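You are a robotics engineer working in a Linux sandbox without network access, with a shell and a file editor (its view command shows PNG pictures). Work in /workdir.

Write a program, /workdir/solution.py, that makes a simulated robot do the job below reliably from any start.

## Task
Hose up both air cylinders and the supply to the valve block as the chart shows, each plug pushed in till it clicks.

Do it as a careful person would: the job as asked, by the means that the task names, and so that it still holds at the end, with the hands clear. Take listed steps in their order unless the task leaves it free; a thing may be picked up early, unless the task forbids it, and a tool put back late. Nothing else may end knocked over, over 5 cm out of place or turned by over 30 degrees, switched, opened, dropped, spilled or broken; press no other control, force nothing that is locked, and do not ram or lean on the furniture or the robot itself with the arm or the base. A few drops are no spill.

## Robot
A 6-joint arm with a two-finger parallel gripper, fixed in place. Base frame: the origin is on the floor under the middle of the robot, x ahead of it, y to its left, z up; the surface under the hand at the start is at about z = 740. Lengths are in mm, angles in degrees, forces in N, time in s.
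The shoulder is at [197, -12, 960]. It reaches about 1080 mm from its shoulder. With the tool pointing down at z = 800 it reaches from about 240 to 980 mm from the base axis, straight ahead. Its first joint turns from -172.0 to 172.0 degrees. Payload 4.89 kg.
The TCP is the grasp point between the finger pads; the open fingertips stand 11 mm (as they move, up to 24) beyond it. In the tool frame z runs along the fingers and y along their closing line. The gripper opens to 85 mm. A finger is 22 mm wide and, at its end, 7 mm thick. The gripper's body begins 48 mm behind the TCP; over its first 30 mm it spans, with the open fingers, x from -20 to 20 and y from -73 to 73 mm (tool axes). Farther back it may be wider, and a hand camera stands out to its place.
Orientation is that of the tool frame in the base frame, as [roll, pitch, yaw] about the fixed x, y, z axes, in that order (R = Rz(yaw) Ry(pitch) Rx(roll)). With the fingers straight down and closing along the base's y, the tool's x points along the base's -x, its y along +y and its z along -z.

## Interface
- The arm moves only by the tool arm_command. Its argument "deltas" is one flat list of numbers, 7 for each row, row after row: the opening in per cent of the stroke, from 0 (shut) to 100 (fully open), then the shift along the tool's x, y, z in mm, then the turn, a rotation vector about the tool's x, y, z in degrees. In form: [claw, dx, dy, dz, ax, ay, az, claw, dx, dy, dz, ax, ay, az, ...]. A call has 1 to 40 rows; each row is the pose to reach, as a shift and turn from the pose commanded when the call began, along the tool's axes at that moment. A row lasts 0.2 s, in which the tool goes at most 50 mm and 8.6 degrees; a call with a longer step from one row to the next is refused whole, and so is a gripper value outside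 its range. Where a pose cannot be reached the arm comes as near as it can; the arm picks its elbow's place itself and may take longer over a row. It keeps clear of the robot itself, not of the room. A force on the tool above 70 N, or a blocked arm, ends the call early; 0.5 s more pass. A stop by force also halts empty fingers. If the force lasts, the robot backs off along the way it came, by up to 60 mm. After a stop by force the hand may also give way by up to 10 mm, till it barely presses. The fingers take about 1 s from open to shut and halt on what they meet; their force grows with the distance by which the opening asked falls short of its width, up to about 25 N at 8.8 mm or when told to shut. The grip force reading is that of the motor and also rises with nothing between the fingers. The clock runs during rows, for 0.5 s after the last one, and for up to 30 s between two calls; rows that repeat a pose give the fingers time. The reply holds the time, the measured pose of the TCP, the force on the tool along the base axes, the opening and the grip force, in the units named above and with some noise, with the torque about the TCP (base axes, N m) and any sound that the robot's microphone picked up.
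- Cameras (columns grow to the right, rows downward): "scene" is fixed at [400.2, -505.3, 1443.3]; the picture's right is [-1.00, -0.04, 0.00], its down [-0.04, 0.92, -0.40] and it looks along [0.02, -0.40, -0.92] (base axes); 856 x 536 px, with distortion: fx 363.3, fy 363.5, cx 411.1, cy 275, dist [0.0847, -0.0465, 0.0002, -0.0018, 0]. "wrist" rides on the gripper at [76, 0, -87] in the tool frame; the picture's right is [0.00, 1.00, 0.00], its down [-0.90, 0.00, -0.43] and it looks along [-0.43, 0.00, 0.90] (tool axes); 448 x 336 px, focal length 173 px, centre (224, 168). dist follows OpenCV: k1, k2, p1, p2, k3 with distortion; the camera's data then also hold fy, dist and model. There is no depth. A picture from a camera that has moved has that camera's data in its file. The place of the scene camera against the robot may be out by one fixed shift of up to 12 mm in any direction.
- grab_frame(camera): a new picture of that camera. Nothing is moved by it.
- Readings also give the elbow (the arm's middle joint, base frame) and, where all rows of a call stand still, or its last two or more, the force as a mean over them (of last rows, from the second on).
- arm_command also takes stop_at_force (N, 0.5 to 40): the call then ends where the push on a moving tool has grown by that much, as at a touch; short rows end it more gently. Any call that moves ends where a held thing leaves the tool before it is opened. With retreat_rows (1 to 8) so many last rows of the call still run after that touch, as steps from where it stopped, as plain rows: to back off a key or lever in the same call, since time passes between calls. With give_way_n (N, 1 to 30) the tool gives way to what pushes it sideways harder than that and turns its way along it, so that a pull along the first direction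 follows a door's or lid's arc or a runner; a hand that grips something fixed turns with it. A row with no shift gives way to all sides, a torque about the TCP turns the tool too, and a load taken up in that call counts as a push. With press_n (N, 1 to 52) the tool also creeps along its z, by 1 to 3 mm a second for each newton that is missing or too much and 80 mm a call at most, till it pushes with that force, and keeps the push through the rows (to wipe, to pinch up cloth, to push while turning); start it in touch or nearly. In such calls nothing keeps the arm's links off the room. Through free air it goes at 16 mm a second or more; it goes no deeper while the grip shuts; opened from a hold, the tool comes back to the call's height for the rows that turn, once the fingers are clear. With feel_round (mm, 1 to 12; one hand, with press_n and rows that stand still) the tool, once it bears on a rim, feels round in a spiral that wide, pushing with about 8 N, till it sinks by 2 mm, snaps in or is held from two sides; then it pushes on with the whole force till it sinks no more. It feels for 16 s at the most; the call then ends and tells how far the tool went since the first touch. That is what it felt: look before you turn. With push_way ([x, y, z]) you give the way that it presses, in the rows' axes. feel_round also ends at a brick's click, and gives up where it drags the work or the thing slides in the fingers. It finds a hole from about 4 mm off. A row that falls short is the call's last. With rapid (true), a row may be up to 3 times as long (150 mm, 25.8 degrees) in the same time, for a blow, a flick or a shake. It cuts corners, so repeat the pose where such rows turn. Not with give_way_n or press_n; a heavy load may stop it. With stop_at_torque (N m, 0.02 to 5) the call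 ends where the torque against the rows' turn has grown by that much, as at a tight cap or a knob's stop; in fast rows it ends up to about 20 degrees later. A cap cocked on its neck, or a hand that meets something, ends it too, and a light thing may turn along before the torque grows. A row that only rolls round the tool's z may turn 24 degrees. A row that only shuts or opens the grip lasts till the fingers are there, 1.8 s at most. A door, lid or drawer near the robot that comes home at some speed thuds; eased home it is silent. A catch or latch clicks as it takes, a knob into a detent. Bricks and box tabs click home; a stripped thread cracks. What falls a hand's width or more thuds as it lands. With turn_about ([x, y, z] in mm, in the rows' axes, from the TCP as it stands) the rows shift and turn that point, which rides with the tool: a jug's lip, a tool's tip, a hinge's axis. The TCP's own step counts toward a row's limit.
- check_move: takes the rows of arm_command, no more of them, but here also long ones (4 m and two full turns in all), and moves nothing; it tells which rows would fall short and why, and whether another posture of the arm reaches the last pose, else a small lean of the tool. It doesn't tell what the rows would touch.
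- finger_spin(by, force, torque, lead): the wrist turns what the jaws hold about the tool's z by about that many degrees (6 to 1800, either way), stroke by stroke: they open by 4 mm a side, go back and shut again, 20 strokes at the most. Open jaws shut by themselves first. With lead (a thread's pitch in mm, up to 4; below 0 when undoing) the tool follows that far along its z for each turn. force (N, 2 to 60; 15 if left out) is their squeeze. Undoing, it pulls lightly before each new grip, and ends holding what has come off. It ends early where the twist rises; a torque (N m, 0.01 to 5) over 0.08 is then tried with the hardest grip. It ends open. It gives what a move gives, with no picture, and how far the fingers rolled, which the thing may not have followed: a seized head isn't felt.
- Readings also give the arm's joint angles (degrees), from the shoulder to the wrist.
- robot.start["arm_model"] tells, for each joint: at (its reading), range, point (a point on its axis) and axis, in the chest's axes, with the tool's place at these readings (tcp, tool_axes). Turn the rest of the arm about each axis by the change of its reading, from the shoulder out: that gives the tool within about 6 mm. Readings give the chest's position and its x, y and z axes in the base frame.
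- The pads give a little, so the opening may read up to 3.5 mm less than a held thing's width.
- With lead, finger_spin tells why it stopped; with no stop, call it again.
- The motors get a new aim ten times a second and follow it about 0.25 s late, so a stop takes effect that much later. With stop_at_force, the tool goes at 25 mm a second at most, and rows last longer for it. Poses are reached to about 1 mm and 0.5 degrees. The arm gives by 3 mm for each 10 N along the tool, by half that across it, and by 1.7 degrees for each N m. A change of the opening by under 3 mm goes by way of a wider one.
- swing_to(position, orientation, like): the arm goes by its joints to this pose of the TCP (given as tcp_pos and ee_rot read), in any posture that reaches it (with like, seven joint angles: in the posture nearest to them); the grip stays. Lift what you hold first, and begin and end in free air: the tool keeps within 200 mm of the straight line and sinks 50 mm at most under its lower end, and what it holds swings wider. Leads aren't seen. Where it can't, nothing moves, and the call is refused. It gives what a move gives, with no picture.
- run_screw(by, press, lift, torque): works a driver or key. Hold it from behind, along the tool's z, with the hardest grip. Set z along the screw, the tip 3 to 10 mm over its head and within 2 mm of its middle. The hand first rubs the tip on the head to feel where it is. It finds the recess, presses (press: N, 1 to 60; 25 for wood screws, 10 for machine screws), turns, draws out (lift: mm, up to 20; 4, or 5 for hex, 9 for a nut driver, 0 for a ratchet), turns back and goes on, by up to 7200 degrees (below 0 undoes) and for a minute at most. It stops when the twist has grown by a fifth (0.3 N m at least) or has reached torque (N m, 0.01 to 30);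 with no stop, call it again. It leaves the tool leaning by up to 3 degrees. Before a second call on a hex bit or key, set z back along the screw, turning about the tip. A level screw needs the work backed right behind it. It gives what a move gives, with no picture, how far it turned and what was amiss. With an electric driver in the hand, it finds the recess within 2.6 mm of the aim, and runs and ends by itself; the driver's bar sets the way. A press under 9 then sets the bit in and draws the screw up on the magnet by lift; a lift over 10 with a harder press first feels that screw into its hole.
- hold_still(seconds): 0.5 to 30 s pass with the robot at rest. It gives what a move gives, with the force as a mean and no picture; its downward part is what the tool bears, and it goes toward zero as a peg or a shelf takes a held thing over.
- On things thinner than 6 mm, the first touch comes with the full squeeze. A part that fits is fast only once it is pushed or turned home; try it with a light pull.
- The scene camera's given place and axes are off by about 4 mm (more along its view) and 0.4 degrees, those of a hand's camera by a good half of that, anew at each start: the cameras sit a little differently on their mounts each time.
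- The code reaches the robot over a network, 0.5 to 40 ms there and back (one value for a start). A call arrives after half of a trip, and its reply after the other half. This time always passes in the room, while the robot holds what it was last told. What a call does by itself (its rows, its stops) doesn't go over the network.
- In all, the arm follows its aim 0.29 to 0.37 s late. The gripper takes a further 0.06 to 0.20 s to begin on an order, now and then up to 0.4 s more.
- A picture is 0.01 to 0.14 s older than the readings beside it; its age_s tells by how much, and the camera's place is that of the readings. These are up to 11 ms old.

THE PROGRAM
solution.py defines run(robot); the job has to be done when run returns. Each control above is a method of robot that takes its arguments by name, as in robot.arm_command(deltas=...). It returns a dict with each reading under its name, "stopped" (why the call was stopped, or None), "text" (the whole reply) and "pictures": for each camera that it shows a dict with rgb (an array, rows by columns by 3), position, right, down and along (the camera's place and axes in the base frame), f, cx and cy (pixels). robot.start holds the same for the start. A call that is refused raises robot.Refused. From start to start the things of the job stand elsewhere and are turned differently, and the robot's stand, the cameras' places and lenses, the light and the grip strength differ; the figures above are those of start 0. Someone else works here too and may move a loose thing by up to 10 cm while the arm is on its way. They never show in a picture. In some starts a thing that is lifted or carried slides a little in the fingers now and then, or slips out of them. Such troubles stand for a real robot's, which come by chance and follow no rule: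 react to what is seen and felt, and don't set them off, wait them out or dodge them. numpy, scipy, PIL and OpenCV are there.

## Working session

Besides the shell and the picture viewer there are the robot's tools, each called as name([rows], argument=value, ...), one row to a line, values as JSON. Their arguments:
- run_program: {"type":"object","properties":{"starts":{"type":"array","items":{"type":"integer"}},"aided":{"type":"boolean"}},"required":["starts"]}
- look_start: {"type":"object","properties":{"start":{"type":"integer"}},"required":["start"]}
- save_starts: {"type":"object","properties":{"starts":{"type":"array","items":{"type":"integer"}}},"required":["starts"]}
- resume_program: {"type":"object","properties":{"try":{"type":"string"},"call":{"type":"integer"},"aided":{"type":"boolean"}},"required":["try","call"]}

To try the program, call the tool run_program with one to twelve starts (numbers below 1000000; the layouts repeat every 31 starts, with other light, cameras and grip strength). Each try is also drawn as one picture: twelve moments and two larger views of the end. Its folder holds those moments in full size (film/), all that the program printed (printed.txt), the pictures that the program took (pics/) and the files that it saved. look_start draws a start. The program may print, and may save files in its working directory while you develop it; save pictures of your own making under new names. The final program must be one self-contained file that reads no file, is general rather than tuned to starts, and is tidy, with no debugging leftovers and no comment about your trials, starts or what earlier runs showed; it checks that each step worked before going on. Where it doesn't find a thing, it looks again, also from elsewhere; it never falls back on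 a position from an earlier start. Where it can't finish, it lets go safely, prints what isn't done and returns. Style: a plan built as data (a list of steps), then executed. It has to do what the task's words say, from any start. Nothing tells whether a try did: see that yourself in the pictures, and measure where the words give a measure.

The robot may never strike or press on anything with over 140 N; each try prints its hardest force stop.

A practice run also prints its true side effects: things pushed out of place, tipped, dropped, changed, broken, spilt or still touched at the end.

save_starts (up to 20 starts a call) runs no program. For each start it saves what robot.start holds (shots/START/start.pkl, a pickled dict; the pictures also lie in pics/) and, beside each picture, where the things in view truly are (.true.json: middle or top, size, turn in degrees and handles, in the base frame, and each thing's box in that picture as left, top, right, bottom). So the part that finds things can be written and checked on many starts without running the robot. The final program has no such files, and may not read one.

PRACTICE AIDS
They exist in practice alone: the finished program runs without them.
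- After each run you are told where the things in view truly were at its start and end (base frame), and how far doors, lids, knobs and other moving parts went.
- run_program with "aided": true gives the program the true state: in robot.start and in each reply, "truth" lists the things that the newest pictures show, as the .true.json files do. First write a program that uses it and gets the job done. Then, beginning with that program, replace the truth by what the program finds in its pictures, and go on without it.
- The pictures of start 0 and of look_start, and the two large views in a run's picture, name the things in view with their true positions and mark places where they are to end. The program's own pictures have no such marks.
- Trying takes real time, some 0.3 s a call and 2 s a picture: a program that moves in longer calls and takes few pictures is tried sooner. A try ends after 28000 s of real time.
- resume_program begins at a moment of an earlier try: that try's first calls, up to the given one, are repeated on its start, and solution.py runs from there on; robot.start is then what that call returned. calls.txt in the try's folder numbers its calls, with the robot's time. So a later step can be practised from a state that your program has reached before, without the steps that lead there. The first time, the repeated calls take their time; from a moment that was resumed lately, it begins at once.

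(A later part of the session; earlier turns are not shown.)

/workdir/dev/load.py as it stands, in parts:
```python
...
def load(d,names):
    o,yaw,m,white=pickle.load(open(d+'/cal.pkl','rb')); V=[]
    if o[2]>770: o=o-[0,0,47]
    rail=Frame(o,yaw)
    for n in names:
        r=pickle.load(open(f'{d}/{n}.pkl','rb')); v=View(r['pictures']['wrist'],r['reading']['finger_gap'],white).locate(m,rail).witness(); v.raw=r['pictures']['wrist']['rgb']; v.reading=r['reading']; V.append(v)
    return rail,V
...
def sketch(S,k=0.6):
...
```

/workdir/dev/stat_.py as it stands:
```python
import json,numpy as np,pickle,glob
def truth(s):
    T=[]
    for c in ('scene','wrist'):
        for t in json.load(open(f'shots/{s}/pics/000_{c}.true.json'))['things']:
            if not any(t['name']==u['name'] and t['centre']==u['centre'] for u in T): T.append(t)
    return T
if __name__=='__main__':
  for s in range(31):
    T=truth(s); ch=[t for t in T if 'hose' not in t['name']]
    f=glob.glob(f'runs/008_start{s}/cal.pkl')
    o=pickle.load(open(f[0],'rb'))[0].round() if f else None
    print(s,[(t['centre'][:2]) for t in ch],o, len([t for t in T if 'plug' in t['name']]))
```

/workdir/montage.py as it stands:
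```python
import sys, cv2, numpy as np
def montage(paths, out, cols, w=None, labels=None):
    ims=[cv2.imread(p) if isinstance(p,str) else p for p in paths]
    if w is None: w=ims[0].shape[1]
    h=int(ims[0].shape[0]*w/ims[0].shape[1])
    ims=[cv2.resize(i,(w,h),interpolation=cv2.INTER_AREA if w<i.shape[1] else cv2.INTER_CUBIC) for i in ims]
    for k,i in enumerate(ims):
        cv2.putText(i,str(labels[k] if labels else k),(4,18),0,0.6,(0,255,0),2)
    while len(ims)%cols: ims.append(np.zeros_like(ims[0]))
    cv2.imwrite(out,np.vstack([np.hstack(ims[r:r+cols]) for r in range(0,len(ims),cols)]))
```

```bash
cd /workdir && cat src/f_task.py
```

```text
# ------------------------------------------------------------------ the job

@dataclass(frozen=True)
class Link:
    colour: str
    ports: tuple

    def other(self, port):
        return self.ports[port == self.ports[0]]

    def __str__(self):
        return f"the {self.colour} hose from {self.ports[0]} to {self.ports[1]}"


# The chart, from the innermost bows outward, so that no hose bars the way to a port.
CHART = (
    Link("blue", ("valve A1", "cylinder A1")), Link("blue", ("valve A2", "cylinder A2")),
    Link("yellow", ("valve B1", "cylinder B1")), Link("yellow", ("valve B2", "cylinder B2")),
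    Link("red", ("valve P", "supply P")),
)
OVERVIEWS = [Pose(np.array([x, y, 1080.0]), yaw) for x, y, yaw in
             ((450, -400, 90), (600, -450, 90), (300, -500, 90), (450, -300, 120), (200, -450, 50))]
PORT_VIEWS = [Pose(np.array(place, float), yaw, pitch) for place, yaw, pitch in (
    ((-170, 75, 122), 90, 25), ((-60, 60, 107), 35, 10), ((0, 50, 102), 90, 0), ((60, 60, 107), 145, 10),
    ((0, 90, 107), 90, 35), ((190, 75, 122), 90, 25), ((300, 70, 122), 115, 20))]
TABLE_VIEWS = [Pose(np.array([x, y, 195.0]), 90.0) for x, y in (
    (360, 20), (110, 10), (-110, 30), (-340, 10), (-360, 160), (-160, 190), (20, 140), (200, 190), (390, 160))]
PARKED = Pose(np.array([0.0, 190.0, 300.0]), 90.0)


class Setback(Exception):
    """An attempt went wrong in a way that a new look and a new attempt may mend."""


class Job:
    def __init__(self, robot):
        self.robot = robot
        self.arm = Arm(robot)
        self.mount = np.zeros(6)
        self.white = None
        self.seated = {link: [] for link in CHART}
        self.hold = None
        self.shifted = []
        self.chance = np.random.default_rng(0)

    # ---- looking

    def look(self, pose=None):
        if pose is not None:
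            self.arm.move(self.arm.within_reach(pose), rest=2)
        picture = self.robot.grab_frame(camera="wrist")["pictures"]["wrist"]
        return View(picture, self.arm.gap, self.white).locate(self.mount, self.arm.frame)

    def find_ports(self):
        """Find the rail, then measure it and the camera's mount on the ports' bores."""
        for overview in OVERVIEWS:
            self.rise()
            self.arm.frame, self.white = BASE, None
            view = self.look(overview)
            rough = find_rail(view)
            if rough is None:
                continue
            self.arm.frame, self.white = rough, view.white
            rail, mount, misfits = calibrate([self.look(pose) for pose in PORT_VIEWS], rough)
            if len(misfits) >= 8 and np.median(misfits) < 0.35:
                self.arm.frame, self.mount = rail, mount
                return
        self.arm.frame = BASE
        raise Setback("the valve block was not found")

    def survey(self, scatter=0.0):
        """Look over the whole table in front of the rail."""
        self.rise()
        self.arm.aim_fingers(85.0)
        poses = TABLE_VIEWS if self.arm.pose.place[1] < 100 else TABLE_VIEWS[::-1]
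        views = [self.look(pose.shifted(scatter * self.chance.uniform((-1, -0.2, -0.5), 1))).witness() for pose in poses]
        evidence = Evidence(views)
        scene = Scene([], [], {})
        for colour in COLOURS:
            seated = [ends for link, ends in self.seated.items() if link.colour == colour]
            hoses, plugs, scene.margins[colour] = find_hoses(evidence, colour, seated)
            scene.hoses += [hose for hose in hoses if hose]
            scene.plugs += plugs + [end for ends in seated for end in ends]
        return scene

    def look_closely(self, plug, grip):
        """Measure a plug from both sides and from above, on the way to it."""
        side = bearing(grip.pose.yaw + 90)
        over = Pose(plug.middle * (1, 1, 0) + 130 * UP, grip.pose.yaw)
        poses = [over.shifted(way * side) for way in (-75, 75)]
        poses = [pose.shifted(max(0, -10 - pose.place[1]) * OUT) for pose in poses]
        poses.sort(key=lambda pose: np.linalg.norm(pose.place - self.arm.pose.place))
        views = [self.look(pose).witness() for pose in poses + [grip.entry.drawn_back(65)]]
        seen = fit_plug(plug, views)
        if seen.score < 0.7 or not seen.is_like(plug, 7.0):
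            raise Setback("the plug is not where it was")
        if abs(seen.rise) < 5 and seen.middle[2] < PLUG_RADIUS + 1.5:
            seen.middle[2], seen.rise = PLUG_RADIUS, 0.0
        return seen

    # ---- handling

    def rise(self):
        """Bring the empty hand up to where it clears the rail and the hoses."""
        pose = self.arm.pose
        if pose.place[2] < 125:
            self.arm.move(pose.drawn_back((125 - pose.place[2]) / -pose.axes[2, 2]), speed=120)

    def take(self, grip, width):
        """Close the fingers on something of this width. Returns the pose in which they closed."""
        arm = self.arm
        arm.aim_fingers(grip.gap)
        arm.move(grip.entry.drawn_back(18), speed=100)
        arm.settle(grip.entry.drawn_back(17), within=1.0, tries=2)
        poses = [grip.entry, grip.entry.shifted(1.3 * grip.shove), grip.pose] if grip.shove.any() else [grip.pose]
        arm.move(*poses, speed=20, stop_at_force=6)
        if np.linalg.norm(grip.pose.place - arm.pose.place) > 3.5:
            raise Setback("something is in the fingers' way")
        arm.settle(grip.pose, tries=1)
        before = arm.pose
        arm.open_to(0.0)
        if not width - 3.5 < arm.gap < width + 3.0:
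            arm.open_to(grip.gap)
            raise Setback("the fingers did not close on the right thing")
        return before

    def carry(self, *poses, speed=110.0, wary=False):
        """Move with something in the fingers; `wary` goes slowly and stops as soon as the hose catches."""
        went = self.arm.move(*poses, speed=25.0, stop_at_force=7) if wary else self.arm.move(*poses, speed=speed)
        if self.arm.gap < 2.0 or "left the" in (self.arm.reading["stopped"] or ""):
            raise Setback("it slipped out of the fingers")
        if not went or np.linalg.norm(self.arm.force) > 10:
            raise Setback("the hose is caught")

    def shift(self, scene, hose, plug, port):
        """Take a plug that can't be used as it lies into the open."""
        found = plan_shift(self.arm, scene, hose, plug, port, self.shifted)
        if found is None:
            raise Setback("no place to take hold of the hose")
        grip, width, goal, point = found
        self.shifted += [point, goal.place * (1, 1, 0)]
        self.arm.aim_fingers(grip.gap)
        self.arm.move(self.arm.within_reach(grip.entry.drawn_back(110)))
        self.take(grip, width)
        try:
            self.carry(grip.pose.drawn_back(14), goal.drawn_back(14), wary=True)
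            self.arm.move(goal.drawn_back(2), speed=25, stop_at_force=4)
        finally:
            self.arm.open_to(grip.gap + 4)

    def draw_out_and_lay(self, scene, hose, curve, ahead):
        """Lift a hose by its plug till it hangs free of all others, then lay it down on top of them."""
        arm, start = self.arm, self.arm.pose
        length = HOSE_LENGTH[self.hold.colour]
        height = min(length + 90, 620)
        lifted = start.drawn_back(50)
        top = Pose(np.array([np.clip(start.place[0], -250, 250), np.clip(start.place[1], 120, 200), height]),
                   start.yaw, start.pitch)
        pinned = scene.inside_bows(hose.path).max() > -10 or hose.path[:, 1].min() < 5
        self.carry(lifted, *(arm.within_reach(lifted.toward(top, share)) for share in (0.33, 0.67, 1.0)), wary=pinned)
        yaw = 90 - 45 * np.sign((curve[-1] - curve[0]) @ ALONG)
        over = curve[-1] * (1, 1, 0) - 60 * bearing(yaw)
        hanging = arm.within_reach(Pose(over + height * UP, yaw, start.pitch))
        self.carry(arm.within_reach(arm.pose.toward(hanging, 0.5)), hanging)
        touching = arm.within_reach(Pose(over + (length + 5) * UP, yaw, start.pitch))
        self.carry(touching, *(arm.within_reach(touching.toward(ahead, share)) for share in (0.33, 0.67, 1.0)), speed=90)

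    def bring_round(self, anchor, ahead):
        """Carry the free plug of a half-fitted hose round, so that the hose bows outward."""
        arm, start = self.arm, self.arm.pose
        inward = unit((anchor.point(100.0) - start.place) * (1, 1, 0))
        lifted = start.shifted(25 * inward + (CARRY_HEIGHT - start.place[2]) * UP)
        midway = lifted.toward(ahead, 0.5)
        midway.place[1] = max(midway.place[1], 140.0)
        self.carry(start.drawn_back(20), *map(arm.within_reach, (lifted, midway, ahead)), wary=True)

    def push_home(self, seat):
        """Push the held plug into the bore till it clicks. False if it doesn't find the bore."""
        arm = self.arm
        ready = seat.shifted(20 * OUT)
        self.carry(seat.shifted(34 * OUT + 3 * UP), ready, speed=80)
        for up, along in ((0, 0), (1.5, 0), (-1.5, 0), (3, 0), (-3, 0), (0, 1.5), (0, -1.5)):
            aim = ready.shifted(up * UP + along * ALONG)
            arm.settle(aim, within=0.7)
            arm.nudge(-13 * OUT, speed=10, rest=2)
            if arm.clicked:
                return True
            if arm.force @ OUT < 9:
                for _ in range(6):
                    arm.nudge(-4 * OUT, speed=10, rest=2)
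                    if arm.clicked:
                        return True
                    if arm.force @ OUT > 24:
                        break
            arm.move(aim, speed=30)
        return False

    def holds_fast(self):
        """Try the plug with a light pull."""
        arm = self.arm
        seated = arm.pose.place
        for _ in range(8):
            arm.nudge(np.clip((arm.force @ OUT + 7) / 3.5, 1, 5) * OUT, rest=2)
            if (arm.pose.place - seated) @ OUT > 6:
                return False
            if arm.force @ OUT < -5.5:
                arm.nudge(-1.5 * OUT)
                return True
        return False

    def let_go(self):
        """Lay down whatever the fingers hold, clear of the rail, and draw the hand up."""
        arm, hold, self.hold = self.arm, self.hold, None
        if hold and arm.gap > 2.0:
            pose = arm.pose
            if pose.place[1] < 90 and abs(pose.yaw - 90) < 10:
                arm.move(pose.shifted(30 * OUT), speed=40)
            spot = np.array([np.clip(pose.place[0], -380, 280), max(pose.place[1], 110.0), PLUG_RADIUS + 6])
            down = hold.pose_for(spot, pose.yaw)
            arm.move(arm.within_reach(down.drawn_back(45)), speed=80)
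            arm.move(down, speed=25, stop_at_force=4)
        if arm.claw == 0.0:
            arm.open_to(26.0)
        self.rise()

    # ---- the steps

    def choose(self, link, scene):
        """The plug to go in next for this link: its hose, itself, its port, a grip on it (None if it
        lies awkwardly) and, for a first end, the curve to lay its hose in."""
        options = []
        for anchor in self.seated[link]:
            hose = next(hose for hose in scene.hoses if hose.ends[0] is anchor)
            if hose.ends[1] and scene.margins[link.colour] > 3:
                options.append((0.0, hose, hose.ends[1], link.other(anchor.port), None))
        for hose in [] if self.seated[link] else scene.hoses:
            if hose.ends[0].colour == link.colour and not hose.ends[0].port:
                for port in link.ports:
                    curve, cost = plan_landing(self.arm, scene, hose, port, link.other(port))
                    under_bows = (scene.inside_bows(hose.path) > 0).sum()
                    options += [(cost + 0.3 * under_bows + 60 * scene.is_threaded(hose, plug), hose, plug, port, curve)
                                for plug in filter(None, hose.ends)]
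        if not options:
            raise Setback("no plug of that hose is clearly in sight")
        ranked = []
        for cost, hose, plug, port, curve in options:
            grip = grip_for_port(self.arm, plug, port, scene.around(hose, plug))
            if curve is None and scene.is_threaded(hose, plug):
                grip = None
            ranked.append((cost + (grip.cost if grip else 400), hose, plug, port, grip, curve))
        return min(ranked, key=lambda option: option[0])[1:]

    def try_to_plug(self, link, scatter):
        scene = self.survey(scatter)
        hose, plug, port, grip, curve = self.choose(link, scene)
        if grip:
            self.arm.aim_fingers(grip.gap)
            seen = self.look_closely(plug, grip)
            grip = grip_for_port(self.arm, seen, port, scene.around(hose, plug))
        if not grip:
            self.shift(scene, hose, plug, port)
            raise Setback("the plug lay awkwardly")
        self.hold = Hold.of(seen, self.take(grip, 2 * PLUG_RADIUS).shifted(-grip.shove))
        seat = self.hold.pose_for(PORTS[port] + SEATED * OUT, 90.0,
                                  seated_pose(self.arm, Hold.of(seen, grip.pose.shifted(-grip.shove)), port).roll)
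        ahead = seat.shifted(85 * OUT + (CARRY_HEIGHT - seat.place[2]) * UP)
        if curve is None:
            self.bring_round(self.seated[link][0], ahead)
        else:
            self.draw_out_and_lay(scene, hose, curve, ahead)
        self.look()
        if not self.push_home(seat):
            raise Setback("the plug did not go in")
        if not self.holds_fast():
            raise Setback("the plug did not latch")
        self.hold = None
        self.seated[link].append(Plug.seated(link.colour, port))

    def plug_in(self, link):
        """Seat one more end of the link's hose."""
        self.shifted = []
        for attempt in range(10):
            try:
                return self.try_to_plug(link, 25.0 if attempt else 0.0)
            except Setback as setback:
                reason = setback
                self.note(f"{link}: {setback}")
            finally:
                self.let_go()
        raise reason

    def note(self, text):
        print(text)

    def park(self):
        self.arm.aim_fingers(85.0)
        self.arm.move(PARKED)


def make_plan():
    """The steps in their order, as (what it is, the Job's method, its arguments)."""
    plan = [("find the ports", Job.find_ports, ())]
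    for link in CHART:
        plan += [(f"plug in the {end} end of {link}", Job.plug_in, (link,)) for end in ("first", "second")]
    return plan + [("take the hand away", Job.park, ())]


def run(robot):
    job, plan = Job(robot), make_plan()
    for done, (what, step, arguments) in enumerate(plan):
        try:
            step(job, *arguments)
        except (Setback, robot.Refused) as trouble:
            print(f"Could not {what}: {trouble}.")
            print("Not done:", "; ".join(what for what, _, _ in plan[done:]))
            return
    print("All five hoses are plugged in at both ends.")
```

```bash
cd /workdir && cat src/c_hoses.py && cat dev/dbg.py dev/load.py dev/sv.py dev/pv.py
```

```text
# ------------------------------------------------------------------ plugs and hoses

class Evidence:
    """What several views agree on: for each colour, how surely each cell of space holds it."""
    LOW, HIGH, CELL = np.array([-560.0, -130.0, 3.5]), np.array([620.0, 360.0, 100.0]), np.array([2.0, 2.0, 4.0])

    def __init__(self, views):
        self.views = views
        x, y, z = (np.arange(*span, dtype=np.float32) for span in zip(self.LOW, self.HIGH, self.CELL))
        shape = (len(z), len(x), len(y), len(COLOURS))
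        total, weight = np.zeros(shape, np.float32), np.zeros(shape, np.float32)
        for view in views:
            trust = np.dstack([view.trust[colour] for colour in COLOURS])
            belief = trust * np.log(np.dstack([view.tint[colour] for colour in COLOURS]) + 0.2)
            dx, dy, dz = (np.float32(span - at) for span, at in zip((x[:, None], y, z), view.place))
            lens = np.array([[view.focal, 0, view.centre[0]], [0, view.focal, view.centre[1]], [0, 0, 1]]) @ view.axes.T
            flat = [np.float32(row[0] * dx + row[1] * dy) for row in lens]
            for k, drop in enumerate(dz):
                depth = np.maximum(flat[2] + np.float32(lens[2, 2] * drop), 1)
                column, row = ((flat[i] + np.float32(lens[i, 2] * drop)) / depth for i in (0, 1))
                distance = np.sqrt(dx ** 2 + dy ** 2 + drop ** 2)
                open_view = distance < cv2.remap(view.rail_depth, column, row, cv2.INTER_NEAREST)
                share = (open_view * np.minimum(300 / distance, 1.2) ** 3)[..., None]
                total[k] += share * cv2.remap(belief, column, row, cv2.INTER_LINEAR)
                weight[k] += share * cv2.remap(trust, column, row, cv2.INTER_LINEAR)
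        doubt = 0.1
        sure = np.exp((total + doubt * np.log(0.6)) / (weight + doubt)) - 0.2
        self.sure = {colour: sure[..., i].transpose(1, 2, 0) for i, colour in enumerate(COLOURS)}

    def at(self, colour, points):
        cells = (np.asarray(points) - self.LOW) / self.CELL
        cells[..., 2] = np.maximum(cells[..., 2], 0)
        return ndimage.map_coordinates(self.sure[colour], np.moveaxis(cells, -1, 0), order=1)

    def sleeves(self, colour):
        """Rough poses of what looks like a plug's sleeve: a thick piece with a blunt end and a hose behind."""
        sure = self.sure[colour]
        thick = ndimage.uniform_filter(sure[:, :, 1:7], (6, 6, 1))
        tops = np.argwhere((thick == ndimage.maximum_filter(thick, (3, 3, 1))) & (thick > 0.6))
        if not len(tops):
            return []
        places = self.LOW + (tops + (-0.5, -0.5, 1)) * self.CELL
        yaws, rises, slides = (v.ravel() for v in np.meshgrid(np.arange(0, 360, 10.0), (-20, 0, 20, 40), (-6, -3, 0, 3, 6)))
        back, side = bearing(yaws, rises), bearing(yaws + 90)

        def mean(spots):
            along, across = np.array(spots, float).T[:, :, None, None]
            offsets = (along + slides[:, None]) * back + across * side
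            return self.at(colour, places[:, None, None] + offsets).mean(1)

        flanks = [mean([(along, 5 * sign) for along in (-7, -2, 3, 7)]) for sign in (-1, 1)]
        ahead = mean([(-14, -3), (-14, 3), (-15, 0), (-20, 0)])
        behind = mean([(12, 0), (18, 0), (24, 0)])
        neck = np.minimum(*[mean([(22, 7 * sign), (0, 12 * sign)]) for sign in (-1, 1)])
        scores = np.minimum(*flanks) * (1 - ahead) * behind * (1 - neck) - 0.002 * np.abs(rises) - 0.004 * places[:, 2:]
        found = []
        for i in np.argsort(-scores.max(1)):
            k = scores[i].argmax()
            plug = Plug(colour, places[i] + (slides[k] - 8) * back[k], yaws[k], rises[k], scores[i, k])
            if plug.score > 0.12 and not any(plug.is_like(other, 14.0) for other in found):
                found.append(plug)
        return found[:8]


@dataclass(eq=False)
class Plug:
    """`yaw` and `rise` give the way from the tip back to the hose."""
    colour: str
    middle: np.ndarray
    yaw: float
    rise: float = 0.0
    score: float = 1.0
    port: str = None

    SLEEVE = ((-1.0, PLUG_RADIUS), (18.0, PLUG_RADIUS), (26.0, 4.2))      # (way back, radius)
    NUT = ((-9.0, 8.0), (-1.0, 8.0))

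    @classmethod
    def seated(cls, colour, port):
        return cls(colour, PORTS[port] + SEATED * OUT, 90.0, port=port)

    @property
    def back(self):
        return bearing(self.yaw, self.rise)

    def point(self, way_back):
        return self.middle + np.multiply.outer(way_back, self.back)

    def is_like(self, other, within):
        return np.linalg.norm(self.point(8) - other.point(8)) < within and self.back @ other.back > 0.5

    def outline(self, view, part):
        circle = bearing(self.yaw + 90, np.arange(0, 360, 30)) @ turn(bearing(self.yaw + 90), -self.rise).T
        rings = [self.point(way) + radius * circle for way, radius in part]
        return cv2.convexHull(np.float32(view.project(np.concatenate(rings))))[:, 0].astype(float)

    def outside(self, view, part, pixels):
        """How many pixels each of these lies outside the picture of a part; below 0 inside."""
        corners = self.outline(view, part)
        normals = unit(np.roll(corners, -1, 0) - corners) @ [[0, -1], [1, 0]]
        return (pixels @ normals.T - (corners * normals).sum(1)).max(1)


def fit_plug(plug, views):
    """Fit a plug's pose to the outline of its sleeve in several views. The score tells the match."""
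    def posed(state):
        return Plug(plug.colour, state[:3], state[3], state[4])

    def patch(view, guess):
        scale = view.focal / np.linalg.norm(guess.middle - view.place)
        corners = guess.outline(view, Plug.SLEEVE + Plug.NUT)
        low, high = np.int32(corners.min(0) - 4 * scale), np.int32(corners.max(0) + 4 * scale + 2)
        pixels = np.mgrid[low[0]:high[0], low[1]:high[1]].reshape(2, -1).T.astype(float)
        near = guess.outside(view, ((-8.0, PLUG_RADIUS), (20.0, PLUG_RADIUS)), pixels) < 3 * scale
        near &= guess.outside(view, ((27.0, 6.0), (40.0, 8.0)), pixels) > 0
        in_open = sample(view.rail_depth, pixels) > view.focal / scale - 12
        trust = sample(view.trust[plug.colour], pixels) * near * in_open
        return view, pixels[trust > 0.3], trust[trust > 0.3], sample(view.tint[plug.colour], pixels[trust > 0.3])

    def cover(guess, view, part, pixels, swell):
        return 0.5 - 0.5 * np.tanh((guess.outside(view, part, pixels) - swell) / 1.1)

    def misfits(state):
        guess, parts = posed(state), []
        for view, pixels, trust, tint in patches:
            model = cover(guess, view, Plug.SLEEVE, pixels, state[5])
            if (view.place - guess.point(-1.0)) @ guess.back < 0:
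                model *= 1 - cover(guess, view, Plug.NUT, pixels, -state[5])
            parts.append(trust * (state[6] * model - tint))
        return np.concatenate(parts + [[0.2 * (state[2] - PLUG_RADIUS), 0.03 * state[4], state[5]]])

    state = np.r_[plug.middle, plug.yaw, plug.rise, 0.0, 1.0]
    views = sorted((view for view in views if view.sees(plug.point(8.0))),
                   key=lambda view: np.linalg.norm(view.place - plug.middle))[:5]
    for _ in range(2):
        patches = [found for found in (patch(view, posed(state)) for view in views) if len(found[1]) > 20]
        if len(patches) < 2:
            return Plug(plug.colour, plug.middle, plug.yaw, plug.rise, 0.0)
        fit = least_squares(lambda step: misfits(state + step), np.zeros(7), x_scale=(1, 1, 1, 3, 3, 0.3, 0.1),
                            loss="soft_l1", f_scale=0.25, max_nfev=10, ftol=1e-3,
                            jac=lambda step: slopes(misfits, state + step, (0.1, 0.1, 0.1, 0.3, 0.3, 0.05, 0.02)))
        state = state + fit.x
    fitted = posed(state)
    seen = np.concatenate([trust * (tint - tint.mean()) for _, _, trust, tint in patches])
    fitted.score = float(1 - (fit.fun[:-3] ** 2).sum() / (seen @ seen + 1e-6))
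    return fitted


def slopes(function, state, steps):
    here = function(state)
    return np.column_stack([(function(state + shift) - here) / shift.sum() for shift in np.diag(steps)])


@dataclass(eq=False)
class Hose:
    """`path` leads from the first plug to the second, which is None if it wasn't seen."""
    ends: tuple
    path: np.ndarray
    cost: float

    STEP = 5.0

    def path_from(self, plug):
        return self.path if plug is self.ends[0] else self.path[::-1]

    def other(self, plug):
        return self.ends[plug is self.ends[0]]


def trace(evidence, start, goals):
    """Follow a hose from a plug for its known length, keeping every likely way open.
    Returns the best way to each of the goals that it can reach, and the best way with no goal."""
    length = HOSE_LENGTH[start.colour]
    bends = np.array(list(itertools.product((0, -4, 4, -10, 10, -22, 22), (0, -9, 9))), float)
    places, angles, costs = start.point([PLUG_HALF]), np.array([[start.yaw, start.rise]]), np.zeros(1)
    history, hoses = [(places, None)], {}

    def note(goal, index, cost):
        if goal not in hoses or cost < hoses[goal].cost:
            path = []
            for points, parents in history[::-1]:
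                path.append(points[index])
                index = None if parents is None else parents[index]
            hoses[goal] = Hose((start, goal), np.array(path[::-1]), cost)

    for gone in np.arange(1, (length + 25) / Hose.STEP) * Hose.STEP:
        parents = np.repeat(np.arange(len(places)), len(bends))
        bend = np.tile(bends, (len(places), 1))
        angles = angles[parents] + bend
        places = places[parents] + Hose.STEP * bearing(*angles.T)
        grounded = places[:, 2] < HOSE_RADIUS
        places[grounded, 2], angles[grounded, 1] = HOSE_RADIUS, 0.0
        costs = (costs[parents] + np.maximum(0.85 - evidence.at(start.colour, places), 0)
                 + 0.0006 * (bend ** 2).sum(1) + 0.001 * places[:, 2])
        order = np.argsort(costs)
        order = order[costs[order] < costs.min() + 8]
        cells = np.floor(np.c_[places[order] / (3, 3, 6), angles[order] / (12, 20)]) @ 200.0 ** np.arange(5)
        keep = order[np.sort(np.unique(cells, return_index=True)[1])][:500]
        places, angles, costs = places[keep], angles[keep], costs[keep]
        history.append((places, parents[keep]))
        if gone == length:
            note(None, 0, costs[0] + 12.0)
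        for goal in goals if gone > length - 30 else ():
            gaps = np.linalg.norm(places - goal.point(PLUG_HALF), axis=1)
            totals = (costs + (gaps / 5) ** 2 + 4 * (1 + bearing(*angles.T) @ goal.back)
                      + ((gone - length) / 8) ** 2)
            note(goal, totals.argmin(), totals.min())
    return list(hoses.values())


def find_hoses(evidence, colour, seated):
    """The likeliest layout of all hoses of a colour, given the plugs already seated for each of them.
    Also returns the free plugs, and by how much the next best pairing of the plugs is worse."""
    plugs = []
    for plug in sorted((fit_plug(rough, evidence.views) for rough in evidence.sleeves(colour)), key=lambda p: -p.score):
        taken = plugs + [end for ends in seated for end in ends]
        if plug.score > 0.45 and not any(plug.is_like(other, 14.0) for other in taken):
            plugs.append(plug)
    loose = [hose for plug in plugs for hose in trace(evidence, plug, [p for p in plugs if p is not plug])] \
        if not all(seated) else []
    choices = []
    for ends in seated:
        if len(ends) == 2:
            choices.append(trace(evidence, ends[0], ends[1:]))
        else:
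            choices.append(trace(evidence, ends[0], plugs) if ends else loose + [None])

    layouts = []
    for layout in itertools.product(*choices):
        hoses = [hose for hose in layout if hose]
        ends = [end for hose in hoses for end in hose.ends if end]
        if len(set(ends)) == len(ends):
            shared = sum((cKDTree(a.path).query(b.path)[0] < 3.5).sum() for a, b in itertools.combinations(hoses, 2))
            cost = (sum(hose.cost for hose in hoses) + 60.0 * layout.count(None) + 0.4 * shared
                    + sum(10 * (1 - end.score) for end in ends))
            layouts.append((cost, {frozenset(hose.ends) for hose in hoses}, layout))
    layouts.sort(key=lambda layout: layout[0])
    cost, pairs, layout = layouts[0]
    margin = next((other[0] - cost for other in layouts if other[1] != pairs), FAR)
    return layout, plugs, margin


import pickle, os, time, traceback, functools
np.set_printoptions(precision=1, suppress=True, linewidth=200)
KNOWN=['clock','tcp_pos','ee_rot','force','moment','finger_gap','grasp_force','joint angles','elbow',"joints allow a turn about the tool's z of",'chest position','chest axes','mean force']
LOG=open('log.txt','w',buffering=1); STATE={'n':0,'calls':0,'tag':'','job':None,'quiet':False}
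def log(*a): print(*a,file=LOG)
def fmt(x):
    if isinstance(x,Pose): return 'Pose%s%s'%(x.place,x.angles)
    if isinstance(x,Plug): return 'Plug(%s %s y%.0f r%.1f s%.2f)'%(x.colour,x.middle,x.yaw,x.rise,x.score)
    if isinstance(x,Grip): return 'Grip(%s gap %.0f cost %.0f shove %.0f)'%(fmt(x.pose),x.gap,x.cost,np.linalg.norm(x.shove))
    if isinstance(x,Hose): return 'Hose(%.1f)'%x.cost
    if isinstance(x,(Scene,View)): return type(x).__name__
    if isinstance(x,(tuple,list)): return '('+', '.join(map(fmt,x))+')'
    if isinstance(x,np.ndarray) and x.ndim==2: return 'curve to %s'%x[-1,:2]
    if isinstance(x,float): return '%.1f'%x
    return str(x)
_send=Arm.send
def send(self,rows,**o):
    r=_send(self,rows,**o); STATE['calls']+=1; L=self.reading
    extra=[x for x in L['text'].split('\n') if x.split(':')[0] not in KNOWN]
    if not STATE['quiet'] or extra or L['stopped']: log('    #%d t%.0f'%(STATE['calls'],L['clock']),fmt(self.pose),'F',self.force,'gap',L['finger_gap'],L['stopped'] or '',extra or '',o or '')
    return r
Arm.send=send
_look=Job.look
def look(self,pose=None):
    if pose is not None: self.arm.move(self.arm.within_reach(pose),rest=2)
    real=self.robot
    class Spy:
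        def grab_frame(s,**k):
            r=real.grab_frame(**k); STATE['calls']+=1; STATE['n']+=1; p=dict(r['pictures']['wrist']); p['rgb']=cv2.imencode('.png',np.ascontiguousarray(p['rgb']))[1]
            pickle.dump(dict(picture=p,gap=self.arm.gap,white=self.white,mount=self.mount,frame=(self.arm.frame.origin,self.arm.frame.yaw),pose=(self.arm.pose.place,*self.arm.pose.angles),hold=self.hold and vars(self.hold)),open('w%03d.pkl'%STATE['n'],'wb'))
            return r
    self.robot=Spy()
    try: return _look(self)
    finally: self.robot=real
Job.look=look
def spy(name,quiet=False):
    f=getattr(Job,name,None)
    if f is None: return
    @functools.wraps(f)
    def g(self,*a,**k):
        n=STATE['n']; q=STATE['quiet']; STATE['quiet']=quiet or q
        log('>',name,*map(fmt,a),'[call %d]'%STATE['calls'])
        try: r=f(self,*a,**k)
        except Setback as e: log('!',name,e,'pics %d-%d'%(n+1,STATE['n'])); raise
        finally: STATE['quiet']=q
        if r is not None or STATE['n']>n: log('<',name,fmt(r),'pics %d-%d'%(n+1,STATE['n']) if STATE['n']>n else '')
        if name=='survey':
            log('   ',[(h.ends[0].colour[0],round(float(h.cost),1),h.ends[1] is not None) for h in r.hoses],{c[0]:round(float(m),1) for c,m in r.margins.items()},len(r.plugs))
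            pickle.dump(dict(pics=(n+1,STATE['n']),seated={(l.colour,l.ports):[p.port for p in e] for l,e in self.seated.items()},hoses=[(h.ends[0].colour,h.path) for h in r.hoses],plugs=[(p.colour,p.middle,p.yaw,p.rise,p.score) for p in r.plugs]),open('s%03d.pkl'%(n+1),'wb'))
        if name=='find_ports': log('    frame',self.arm.frame,self.mount)
        return r
    setattr(Job,name,g)
for _n in ('find_ports','survey','look_closely'): spy(_n,True)
for _n in ('choose','take','shift','bring_round','draw_out_and_lay','push_home','holds_fast','let_go','plug_in','inspect','lay_out','check_hold'): spy(_n)
def note(self,text): log('NOTE',text); STATE.setdefault('notes',[]).append(text.split(': ')[-1][:28])
Job.note=note
_run=run
def run(robot):
    t=time.time()
    try: _run(robot)
    except Exception: log(traceback.format_exc()); print(traceback.format_exc()[-600:])
    print('wall %.0f cpu %.0f pics %d'%(time.time()-t,time.process_time(),STATE['n']),STATE.get('notes',''))
import sys,pickle,glob,json,time; sys.path.insert(0,'.'); sys.path.insert(0,'dev')
from lib import *
from montage import montage
from stat_ import truth
np.set_printoptions(precision=1, suppress=True, linewidth=170)
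def load(d,names):
    o,yaw,m,white=pickle.load(open(d+'/cal.pkl','rb')); V=[]
    if o[2]>770: o=o-[0,0,47]
    rail=Frame(o,yaw)
    for n in names:
        r=pickle.load(open(f'{d}/{n}.pkl','rb')); v=View(r['pictures']['wrist'],r['reading']['finger_gap'],white).locate(m,rail).witness(); v.raw=r['pictures']['wrist']['rgb']; v.reading=r['reading']; V.append(v)
    return rail,V
def big(v,k=3): return cv2.resize(np.ascontiguousarray(v.raw[...,::-1]),None,fx=k,fy=k,interpolation=cv2.INTER_CUBIC)
def line(im,v,pts,col,k=3,w=1):
    p=(v.project(pts)+0.5)*k-0.5
    cv2.polylines(im,[np.int32(np.clip(p,-1e4,1e4)*16)],False,col,w,cv2.LINE_AA,4)
def box(im,v,lo,hi,col=(0,255,0),k=3):
    C=np.array(list(itertools.product(*zip(lo,hi))))
    for i in range(8):
        for j in range(i):
            if (C[i]!=C[j]).sum()==1: line(im,v,C[[i,j]],col,k)
BGR={'red':(60,60,255),'yellow':(0,230,255),'blue':(255,130,40)}
def top(E,lo=0,hi=3):
    im=sum(np.clip(E.sure[c][:,:,lo:hi].max(2),0,1)[...,None]*np.array(BGR[c]) for c in COLOURS)
    return np.ascontiguousarray(np.uint8(np.clip(im,0,255)).transpose(1,0,2))
SURVEY=['a0']+['v%d'%i for i in range(7)]
def px(p): return (np.asarray(p)[...,:2]-Evidence.LOW[:2])/2
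def draw(E,layouts,k=2):
    im=cv2.resize(top(E,0,3)//2,None,fx=k,fy=k,interpolation=cv2.INTER_LINEAR)
    for c,(lay,plugs,m) in layouts.items():
        for i,h in enumerate(lay):
            if h: cv2.polylines(im,[np.int32((px(h.path)+.25)*k*16)],False,BGR[c] if i==0 else (255,255,255),1,cv2.LINE_AA,4)
        for p in plugs:
            cv2.arrowedLine(im,tuple(np.int32(px(p.point(25.))*k).tolist()),tuple(np.int32(px(p.point(-25.))*k).tolist()),(0,255,0),1,cv2.LINE_AA,0,0.2)
    return im
def view(d,n):
    r=pickle.load(open(f'{d}/w{n:03d}.pkl','rb')); p=r['picture']; p['rgb']=cv2.imdecode(p['rgb'],1)
    v=View(p,r['gap'],r['white']).locate(r['mount'],Frame(*r['frame'])); v.raw=p['rgb']; v.meta=r
    return v
def sketch(S,k=0.6):
    im=np.full((int(440*k),int(1000*k),3),70,np.uint8)
    f=lambda p:np.int32((np.asarray(p)[...,:2]+(480,110))*k*16)
    for lo,hi in FIXTURES: cv2.rectangle(im,tuple(f(lo).tolist()),tuple(f(hi).tolist()),(140,140,140),1,8,4)
    segs=[(a[2],c,a,b) for c,P in S['hoses'] for a,b in zip(P,P[1:])]
    for z,c,a,b in sorted(segs,key=lambda s:s[0]):
        cv2.line(im,tuple(f(a).tolist()),tuple(f(b).tolist()),BGR[c],2 if z<14 else 4,cv2.LINE_AA,4)
    for c,m,y,r,s in S['plugs']:
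        cv2.line(im,tuple(f(m).tolist()),tuple(f(m+22*bearing(y)).tolist()),BGR[c],int(13*k),cv2.LINE_AA,4)
        cv2.line(im,tuple(f(m-3*bearing(y)).tolist()),tuple(f(m-25*bearing(y)).tolist()),(255,255,255),int(7*k),cv2.LINE_AA,4)
    return im
class FakeRobot:
    def __init__(s,k=0): s.start=pickle.load(open(f'shots/{k}/start.pkl','rb'))
def replay(d,n):
    S=pickle.load(open(f'{d}/s{n:03d}.pkl','rb')); V=[view(d,k) for k in range(S['pics'][0],S['pics'][1]+1)]
    job=Job(FakeRobot()); job.arm.frame=Frame(*V[0].meta['frame']); job.mount=V[0].meta['mount']; job.white=V[0].meta['white']
    for l in CHART: job.seated[l]=[Plug.seated(l.colour,p) for p in S['seated'][(l.colour,l.ports)]]
    it=iter(V); job.look=lambda pose=None: next(it); job.rise=lambda: None
    return job,job.survey(),V
def fmt(x):
    if isinstance(x,Pose): return 'Pose%s%s'%(x.place,x.angles)
    if isinstance(x,Plug): return 'Plug(%s %s y%.0f r%.1f s%.2f)'%(x.colour,x.middle,x.yaw,x.rise,x.score)
    if isinstance(x,Grip): return 'Grip(%s gap %.0f cost %.0f shove %.0f)'%(fmt(x.pose),x.gap,x.cost,np.linalg.norm(x.shove))
    if isinstance(x,Hose): return 'Hose(%.1f)'%x.cost
    if isinstance(x,(tuple,list)): return '('+', '.join(map(fmt,x))+')'
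    if isinstance(x,np.ndarray) and x.ndim==2: return 'curve to %s'%x[-1,:2]
    if isinstance(x,float): return '%.1f'%x
    return str(x)
from load import *
d=glob.glob('runs/'+sys.argv[1]+'*')[0] if not sys.argv[1].startswith('runs') else sys.argv[1]
F=sorted(glob.glob(d+'/s[0-9]*.pkl')); lo,hi=(map(int,sys.argv[2:4]) if len(sys.argv)>2 else (0,999))
F=[f for f in F if lo<=int(f[-7:-4])<=hi]
montage([sketch(pickle.load(open(f,'rb')),0.45) for f in F],'v/a.png',4,450,[f[-7:-4] for f in F])
from load import *
d=sys.argv[1]; N=list(map(int,sys.argv[4:]))
montage([big(view(d,n),2) for n in N],'v/b.png',int(sys.argv[2]),int(sys.argv[3]),N)
```

```bash
cd /workdir && ls runs/010_start3 | head -30 && wc -l runs/010_*/log.txt && head -150 runs/010_start3/log.txt | cut -c1-170 | tail -90
```

```text
calls.txt
film
film.png
log.txt
pics
printed.txt
s009.pkl
s022.pkl
s031.pkl
s044.pkl
s057.pkl
s066.pkl
s079.pkl
s092.pkl
s105.pkl
s118.pkl
s127.pkl
s136.pkl
s145.pkl
s154.pkl
s163.pkl
s172.pkl
s181.pkl
s190.pkl
s199.pkl
solution.py
w001.pkl
w002.pkl
w003.pkl
w004.pkl
   459 runs/010_start0/log.txt
   337 runs/010_start10/log.txt
   380 runs/010_start15/log.txt
   303 runs/010_start19/log.txt
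   469 runs/010_start23/log.txt
   386 runs/010_start3/log.txt
  2334 total
    #94 t144 Pose[ 89.4 286.1  24.6][261.1   0.1   0.1] F [0.6 0.4 0. ] gap 18.7   {'stop_at_force': 6}
    #95 t145 Pose[ 89.5 286.   24.7][261.1  -0.1  -0.4] F [-0.   0.1 -0.1] gap 5.1   
< take Pose[ 89.4 286.1  24.6][261.1   0.1   0.1] 
    #96 t154 Pose[234.1 192.9  39.6][189.7   0.1  -0.1] F [-0.7 -0.2 -0.3] gap 5.1   {'stop_at_force': 7}
    #97 t155 Pose[234.2 192.7  28. ][189.8   0.3   0.5] F [ 0.3 -0.4  2.6] gap 5.1   {'stop_at_force': 4}
    #98 t156 Pose[234.2 193.6  26.7][189.8   0.3   0.5] F [-0.1  0.2  0.5] gap 22.3   
NOTE the blue hose from valve A1 to cylinder A1: the plug lay awkwardly
> let_go [call 98]
    #99 t158 Pose[235.  194.1 123.9][189.8   0.3   0.5] F [-0.8  0.1  0. ] gap 22.3   
> survey 25.0 [call 99]
< survey Scene pics 31-39
    [('b', 2.3, True), ('b', 5.0, True), ('y', 4.9, True), ('y', 1.5, True), ('r', 3.7, True)] {'b': 10.2, 'y': 7.2, 'r': 11.2} 10
> choose the blue hose from valve A1 to cylinder A1 Scene [call 118]
< choose (Hose(2.3), Plug(blue [271.4 206.1   7.8] y194 r2.4 s0.98), cylinder A1, Grip(Pose[259.7 203.2  24.7][193.9   0.    0. ] gap 27 cost 0 shove 0), None) 
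> look_closely Plug(blue [271.4 206.1   7.8] y194 r2.4 s0.98) Grip(Pose[259.7 203.2  24.7][193.9   0.    0. ] gap 27 cost 0 shove 0) [call 118]
< look_closely Plug(blue [271.9 206.6   7.5] y195 r0.0 s0.99) pics 40-42
> take Grip(Pose[260.3 203.5  24.7][194.9   0.    0. ] gap 27 cost 0 shove 0) 15.0 [call 124]
    #125 t197 Pose[259.9 204.7  42.1][194.5   0.1  -0. ] F [ 0.4  0.6 -1.3] gap 26.8   
    #126 t198 Pose[260.1 203.9  42.4][195.    0.1  -0. ] F [ 0.6 -0.5 -0.4] gap 26.8   
    #127 t200 Pose[261.3 203.   24.3][195.    0.1  -0. ] F [-0.2  0.2  0.4] gap 26.8   {'stop_at_force': 6}
    #128 t200 Pose[260.3 204.   24.3][195.   -0.4   0. ] F [-0.6 -0.  -1. ] gap 26.8   
    #129 t202 Pose[260.3 204.1  24.2][194.5  -0.4  -0. ] F [0.1 0.4 0.1] gap 14.9   
< take Pose[260.3 204.   24.3][195.   -0.4   0. ] 
> bring_round Plug(blue [68. 11. 47.] y90 r0.0 s1.00) Pose[142.  107.9 110. ][90.  -0.4  0. ] [call 129]
    #130 t210 Pose[160.8 123.3 109.2][110.2  -0.4   0. ] F [ 0.1 -0.2 -0.1] gap 14.9   {'stop_at_force': 7}
    #131 t212 Pose[141.8 107.3 109.2][90.  -0.4 -0.2] F [-0.2  0.4  0. ] gap 14.9   {'stop_at_force': 7}
> push_home Pose[142.   22.9  63.8][90.  -0.4  0. ] [call 132]
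    #133 t214 Pose[141.9  42.9  64.2][90.1 -0.4 -0.2] F [ 0.5 -0.6 -0.4] gap 14.9   
    #134 t216 Pose[141.7  30.   63.4][89.8 -0.6 -0. ] F [-3.4  3.5 -0.8] gap 14.9   
    #135 t218 Pose[141.6  26.1  63.5][89.9 -0.6 -0. ] F [-2.1  3.4 -1.2] gap 14.9   
    #136 t219 Pose[141.6  24.7  63.6][89.9 -0.8 -0. ] F [-2.7  7.7 -0.3] gap 14.9   
    #137 t221 Pose[141.7  20.8  63.7][90.2 -0.9  0.2] F [-4.  10.1  0.1] gap 14.9   
    #138 t222 Pose[141.6  18.7  63.8][90.2 -1.1  0.3] F [-4.5 14.1  1. ] gap 14.9  ['heard: snap'] 
< push_home True 
> holds_fast [call 138]
    #139 t224 Pose[141.5  18.9  63.6][90.2 -0.7  0.2] F [-3.6  4.3  1.1] gap 14.9   
    #140 t225 Pose[141.5  19.   63.5][90.1 -0.4  0.2] F [-2.8 -4.5 -2.5] gap 14.9   
    #141 t226 Pose[141.5  19.1  63.4][90.1 -0.3  0.1] F [-1.9 -7.7 -2.7] gap 14.9   
    #142 t227 Pose[141.5  19.1  63.4][90.1 -0.3  0.2] F [-2.6 -4.8 -2.4] gap 14.9   
< holds_fast True 
> let_go [call 142]
    #143 t229 Pose[141.5  19.   63.4][90.1 -0.3  0.2] F [-0.3 -0.1  0. ] gap 26.5   
    #144 t230 Pose[142.   21.6 124.9][90.1 -0.3  0.2] F [ 0.3  0.  -0.1] gap 26.5   
< plug_in None pics 22-43
> plug_in the blue hose from valve A2 to cylinder A2 [call 144]
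> survey 0.0 [call 144]
< survey Scene pics 44-52
    [('b', 4.5, True), ('b', 4.8, True), ('y', 1.8, True), ('y', 4.9, True), ('r', 2.5, True)] {'b': 10.4, 'y': 8.0, 'r': 10.7} 10
> choose the blue hose from valve A2 to cylinder A2 Scene [call 163]
< choose (Hose(4.8), Plug(blue [-401.3   89.9    7.3] y-2 r-0.8 s0.98), valve A2, Grip(Pose[-389.3   89.4   24.7][-2.4  0.   0. ] gap 27 cost 0 shove 0), curve to [-249.7
> look_closely Plug(blue [-401.3   89.9    7.3] y-2 r-0.8 s0.98) Grip(Pose[-389.3   89.4   24.7][-2.4  0.   0. ] gap 27 cost 0 shove 0) [call 163]
< look_closely Plug(blue [-401.3   90.3    7.5] y-2 r0.0 s0.98) pics 53-55
> take Grip(Pose[-389.4   89.9   24.7][-1.9  0.   0. ] gap 27 cost 0 shove 0) 15.0 [call 169]
    #170 t266 Pose[-389.8   88.7   44. ][-2.   0.4  0. ] F [-0.5 -1.  -0.3] gap 27.2   
    #171 t267 Pose[-388.9   89.4   41.6][-2.  -0.1 -0. ] F [ 0.3 -0.5 -0.6] gap 27.2   
    #172 t269 Pose[-388.4   90.    24.1][-2.  -0.1  0.1] F [-0.7 -0.   1.4] gap 27.2   {'stop_at_force': 6}
    #173 t270 Pose[-389.4   89.7   24.4][-2.  -0.1 -0. ] F [-0.4 -0.8 -0.1] gap 27.2   
    #174 t271 Pose[-389.4   89.7   24.4][-1.5 -0.1  0. ] F [-0.1 -0.1  0.5] gap 14.7   
< take Pose[-389.4   89.7   24.4][-2.  -0.1 -0. ] 
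> draw_out_and_lay Scene Hose(4.8) curve to [-249.7  237.7] Pose[-68.  107.9 110. ][90.  -0.1  0. ] [call 174]
    #175 t275 Pose[-248.3  119.9  358.5][-1.5  0.  -0.2] F [ 0.1  0.  -0.4] gap 14.7   
    #176 t280 Pose[-207.5  196.3  362.7][134.7  -0.1   0.1] F [ 0.6  0.7 -0.3] gap 14.7   
    #177 t284 Pose[-66.9 107.7 109.2][90.2 -0.1  0. ] F [-0.1  0.3 -0.3] gap 14.7   
> push_home Pose[-68.   22.9  63.9][90.  -0.1  0. ] [call 178]
    #179 t286 Pose[-68.3  43.9  63.4][89.7  0.  -0.1] F [-0.2  0.1  0.7] gap 14.7   
    #180 t287 Pose[-68.   42.8  64.4][90.3 -0.4  0. ] F [-0.9  0.6 -0.9] gap 14.7   
    #181 t289 Pose[-68.5  31.2  64. ][90.2 -0.5  0. ] F [-1.2  3.6  0.5] gap 14.7   
    #182 t291 Pose[-68.4  27.7  64.2][90.1 -0.5  0.1] F [-1.9  3.4  0.8] gap 14.7   
    #183 t292 Pose[-68.6  25.5  63.9][90.2 -0.7 -0. ] F [-0.7  9.2  2.4] gap 14.7   
    #184 t294 Pose[-68.5  21.5  64.1][90.2 -0.8  0. ] F [-1.   9.6  1.3] gap 14.7  ['heard: snap'] 
< push_home True 
> holds_fast [call 184]
    #185 t295 Pose[-68.5  21.6  63.9][90.1 -0.4 -0. ] F [-2.2 -1.9 -1. ] gap 14.7   
    #186 t296 Pose[-68.5  21.7  63.7][90.1 -0.1 -0. ] F [-0.7 -8.1 -1.8] gap 14.7   
    #187 t297 Pose[-68.6  21.7  63.8][90.2 -0.1 -0.1] F [ 1.  -5.6 -0.8] gap 14.7   
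< holds_fast True 
> let_go [call 187]
    #188 t299 Pose[-68.6  21.7  63.8][90.2 -0.1 -0.1] F [ 0.  -0.1 -0.1] gap 26.4   
    #189 t300 Pose[-68.7  21.5 126.7][90.2 -0.1 -0.1] F [ 1.1  0.3 -0.4] gap 26.4   
< plug_in None pics 44-56
> plug_in the blue hose from valve A2 to cylinder A2 [call 189]
> survey 0.0 [call 189]
< survey Scene pics 57-65
    [('b', 4.4, True), ('b', 2.0, True), ('y', 4.2, True), ('y', 5.2, True), ('r', 2.9, True)] {'b': 11.5, 'y': 8.3, 'r': 11.1} 10
> choose the blue hose from valve A2 to cylinder A2 Scene [call 207]
< choose (Hose(2.0), Plug(blue [-99.9 323.7  -5.7] y279 r18.9 s0.98), cylinder A2, None, None) 
> shift Scene Hose(2.0) Plug(blue [-99.9 323.7  -5.7] y279 r18.9 s0.98) cylinder A2 [call 207]
    #208 t330 Pose[-94.6 285.1 133.8][97.  -0.1  0. ] F [0.3 0.4 0. ] gap 19.0   
> take Grip(Pose[-93.8 285.3  24.7][97.  0.  0.] gap 18 cost 0 shove 0) 6.5 [call 208]
    #209 t332 Pose[-94.7 281.8  42.6][97.  -0.1  0.1] F [ 0.1 -1.  -0.3] gap 19.0   
```

```bash
cd /workdir && cat > dev/sv.py <<'EOF'
from load import *
# usage: sv.py runs/A[:lo-hi] runs/B ...
ims,labs=[],[]
for a in sys.argv[1:]:
    d,_,r=a.partition(':'); lo,hi=map(int,r.split('-')) if r else (0,999)
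    for f in sorted(glob.glob(d+'/s[0-9]*.pkl')):
        if lo<=int(f[-7:-4])<=hi: ims.append(sketch(pickle.load(open(f,'rb')),0.4)); labs.append(d.split('start')[1]+':'+f[-7:-4])
montage(ims,'v/a.png',4,400,labs)
EOF
python3 dev/sv.py runs/010_start3:0-130 runs/010_start19:0-110 runs/010_start15:0-10; grep -h NOTE runs/010_start3/log.txt | cut -c1-100 | head -5
```

```text
NOTE the blue hose from valve A1 to cylinder A1: the plug lay awkwardly
NOTE the blue hose from valve A2 to cylinder A2: the plug lay awkwardly
NOTE the yellow hose from valve B2 to cylinder B2: no plug of that hose is clearly in sight
NOTE the yellow hose from valve B2 to cylinder B2: no plug of that hose is clearly in sight
NOTE the yellow hose from valve B2 to cylinder B2: no plug of that hose is clearly in sight
```

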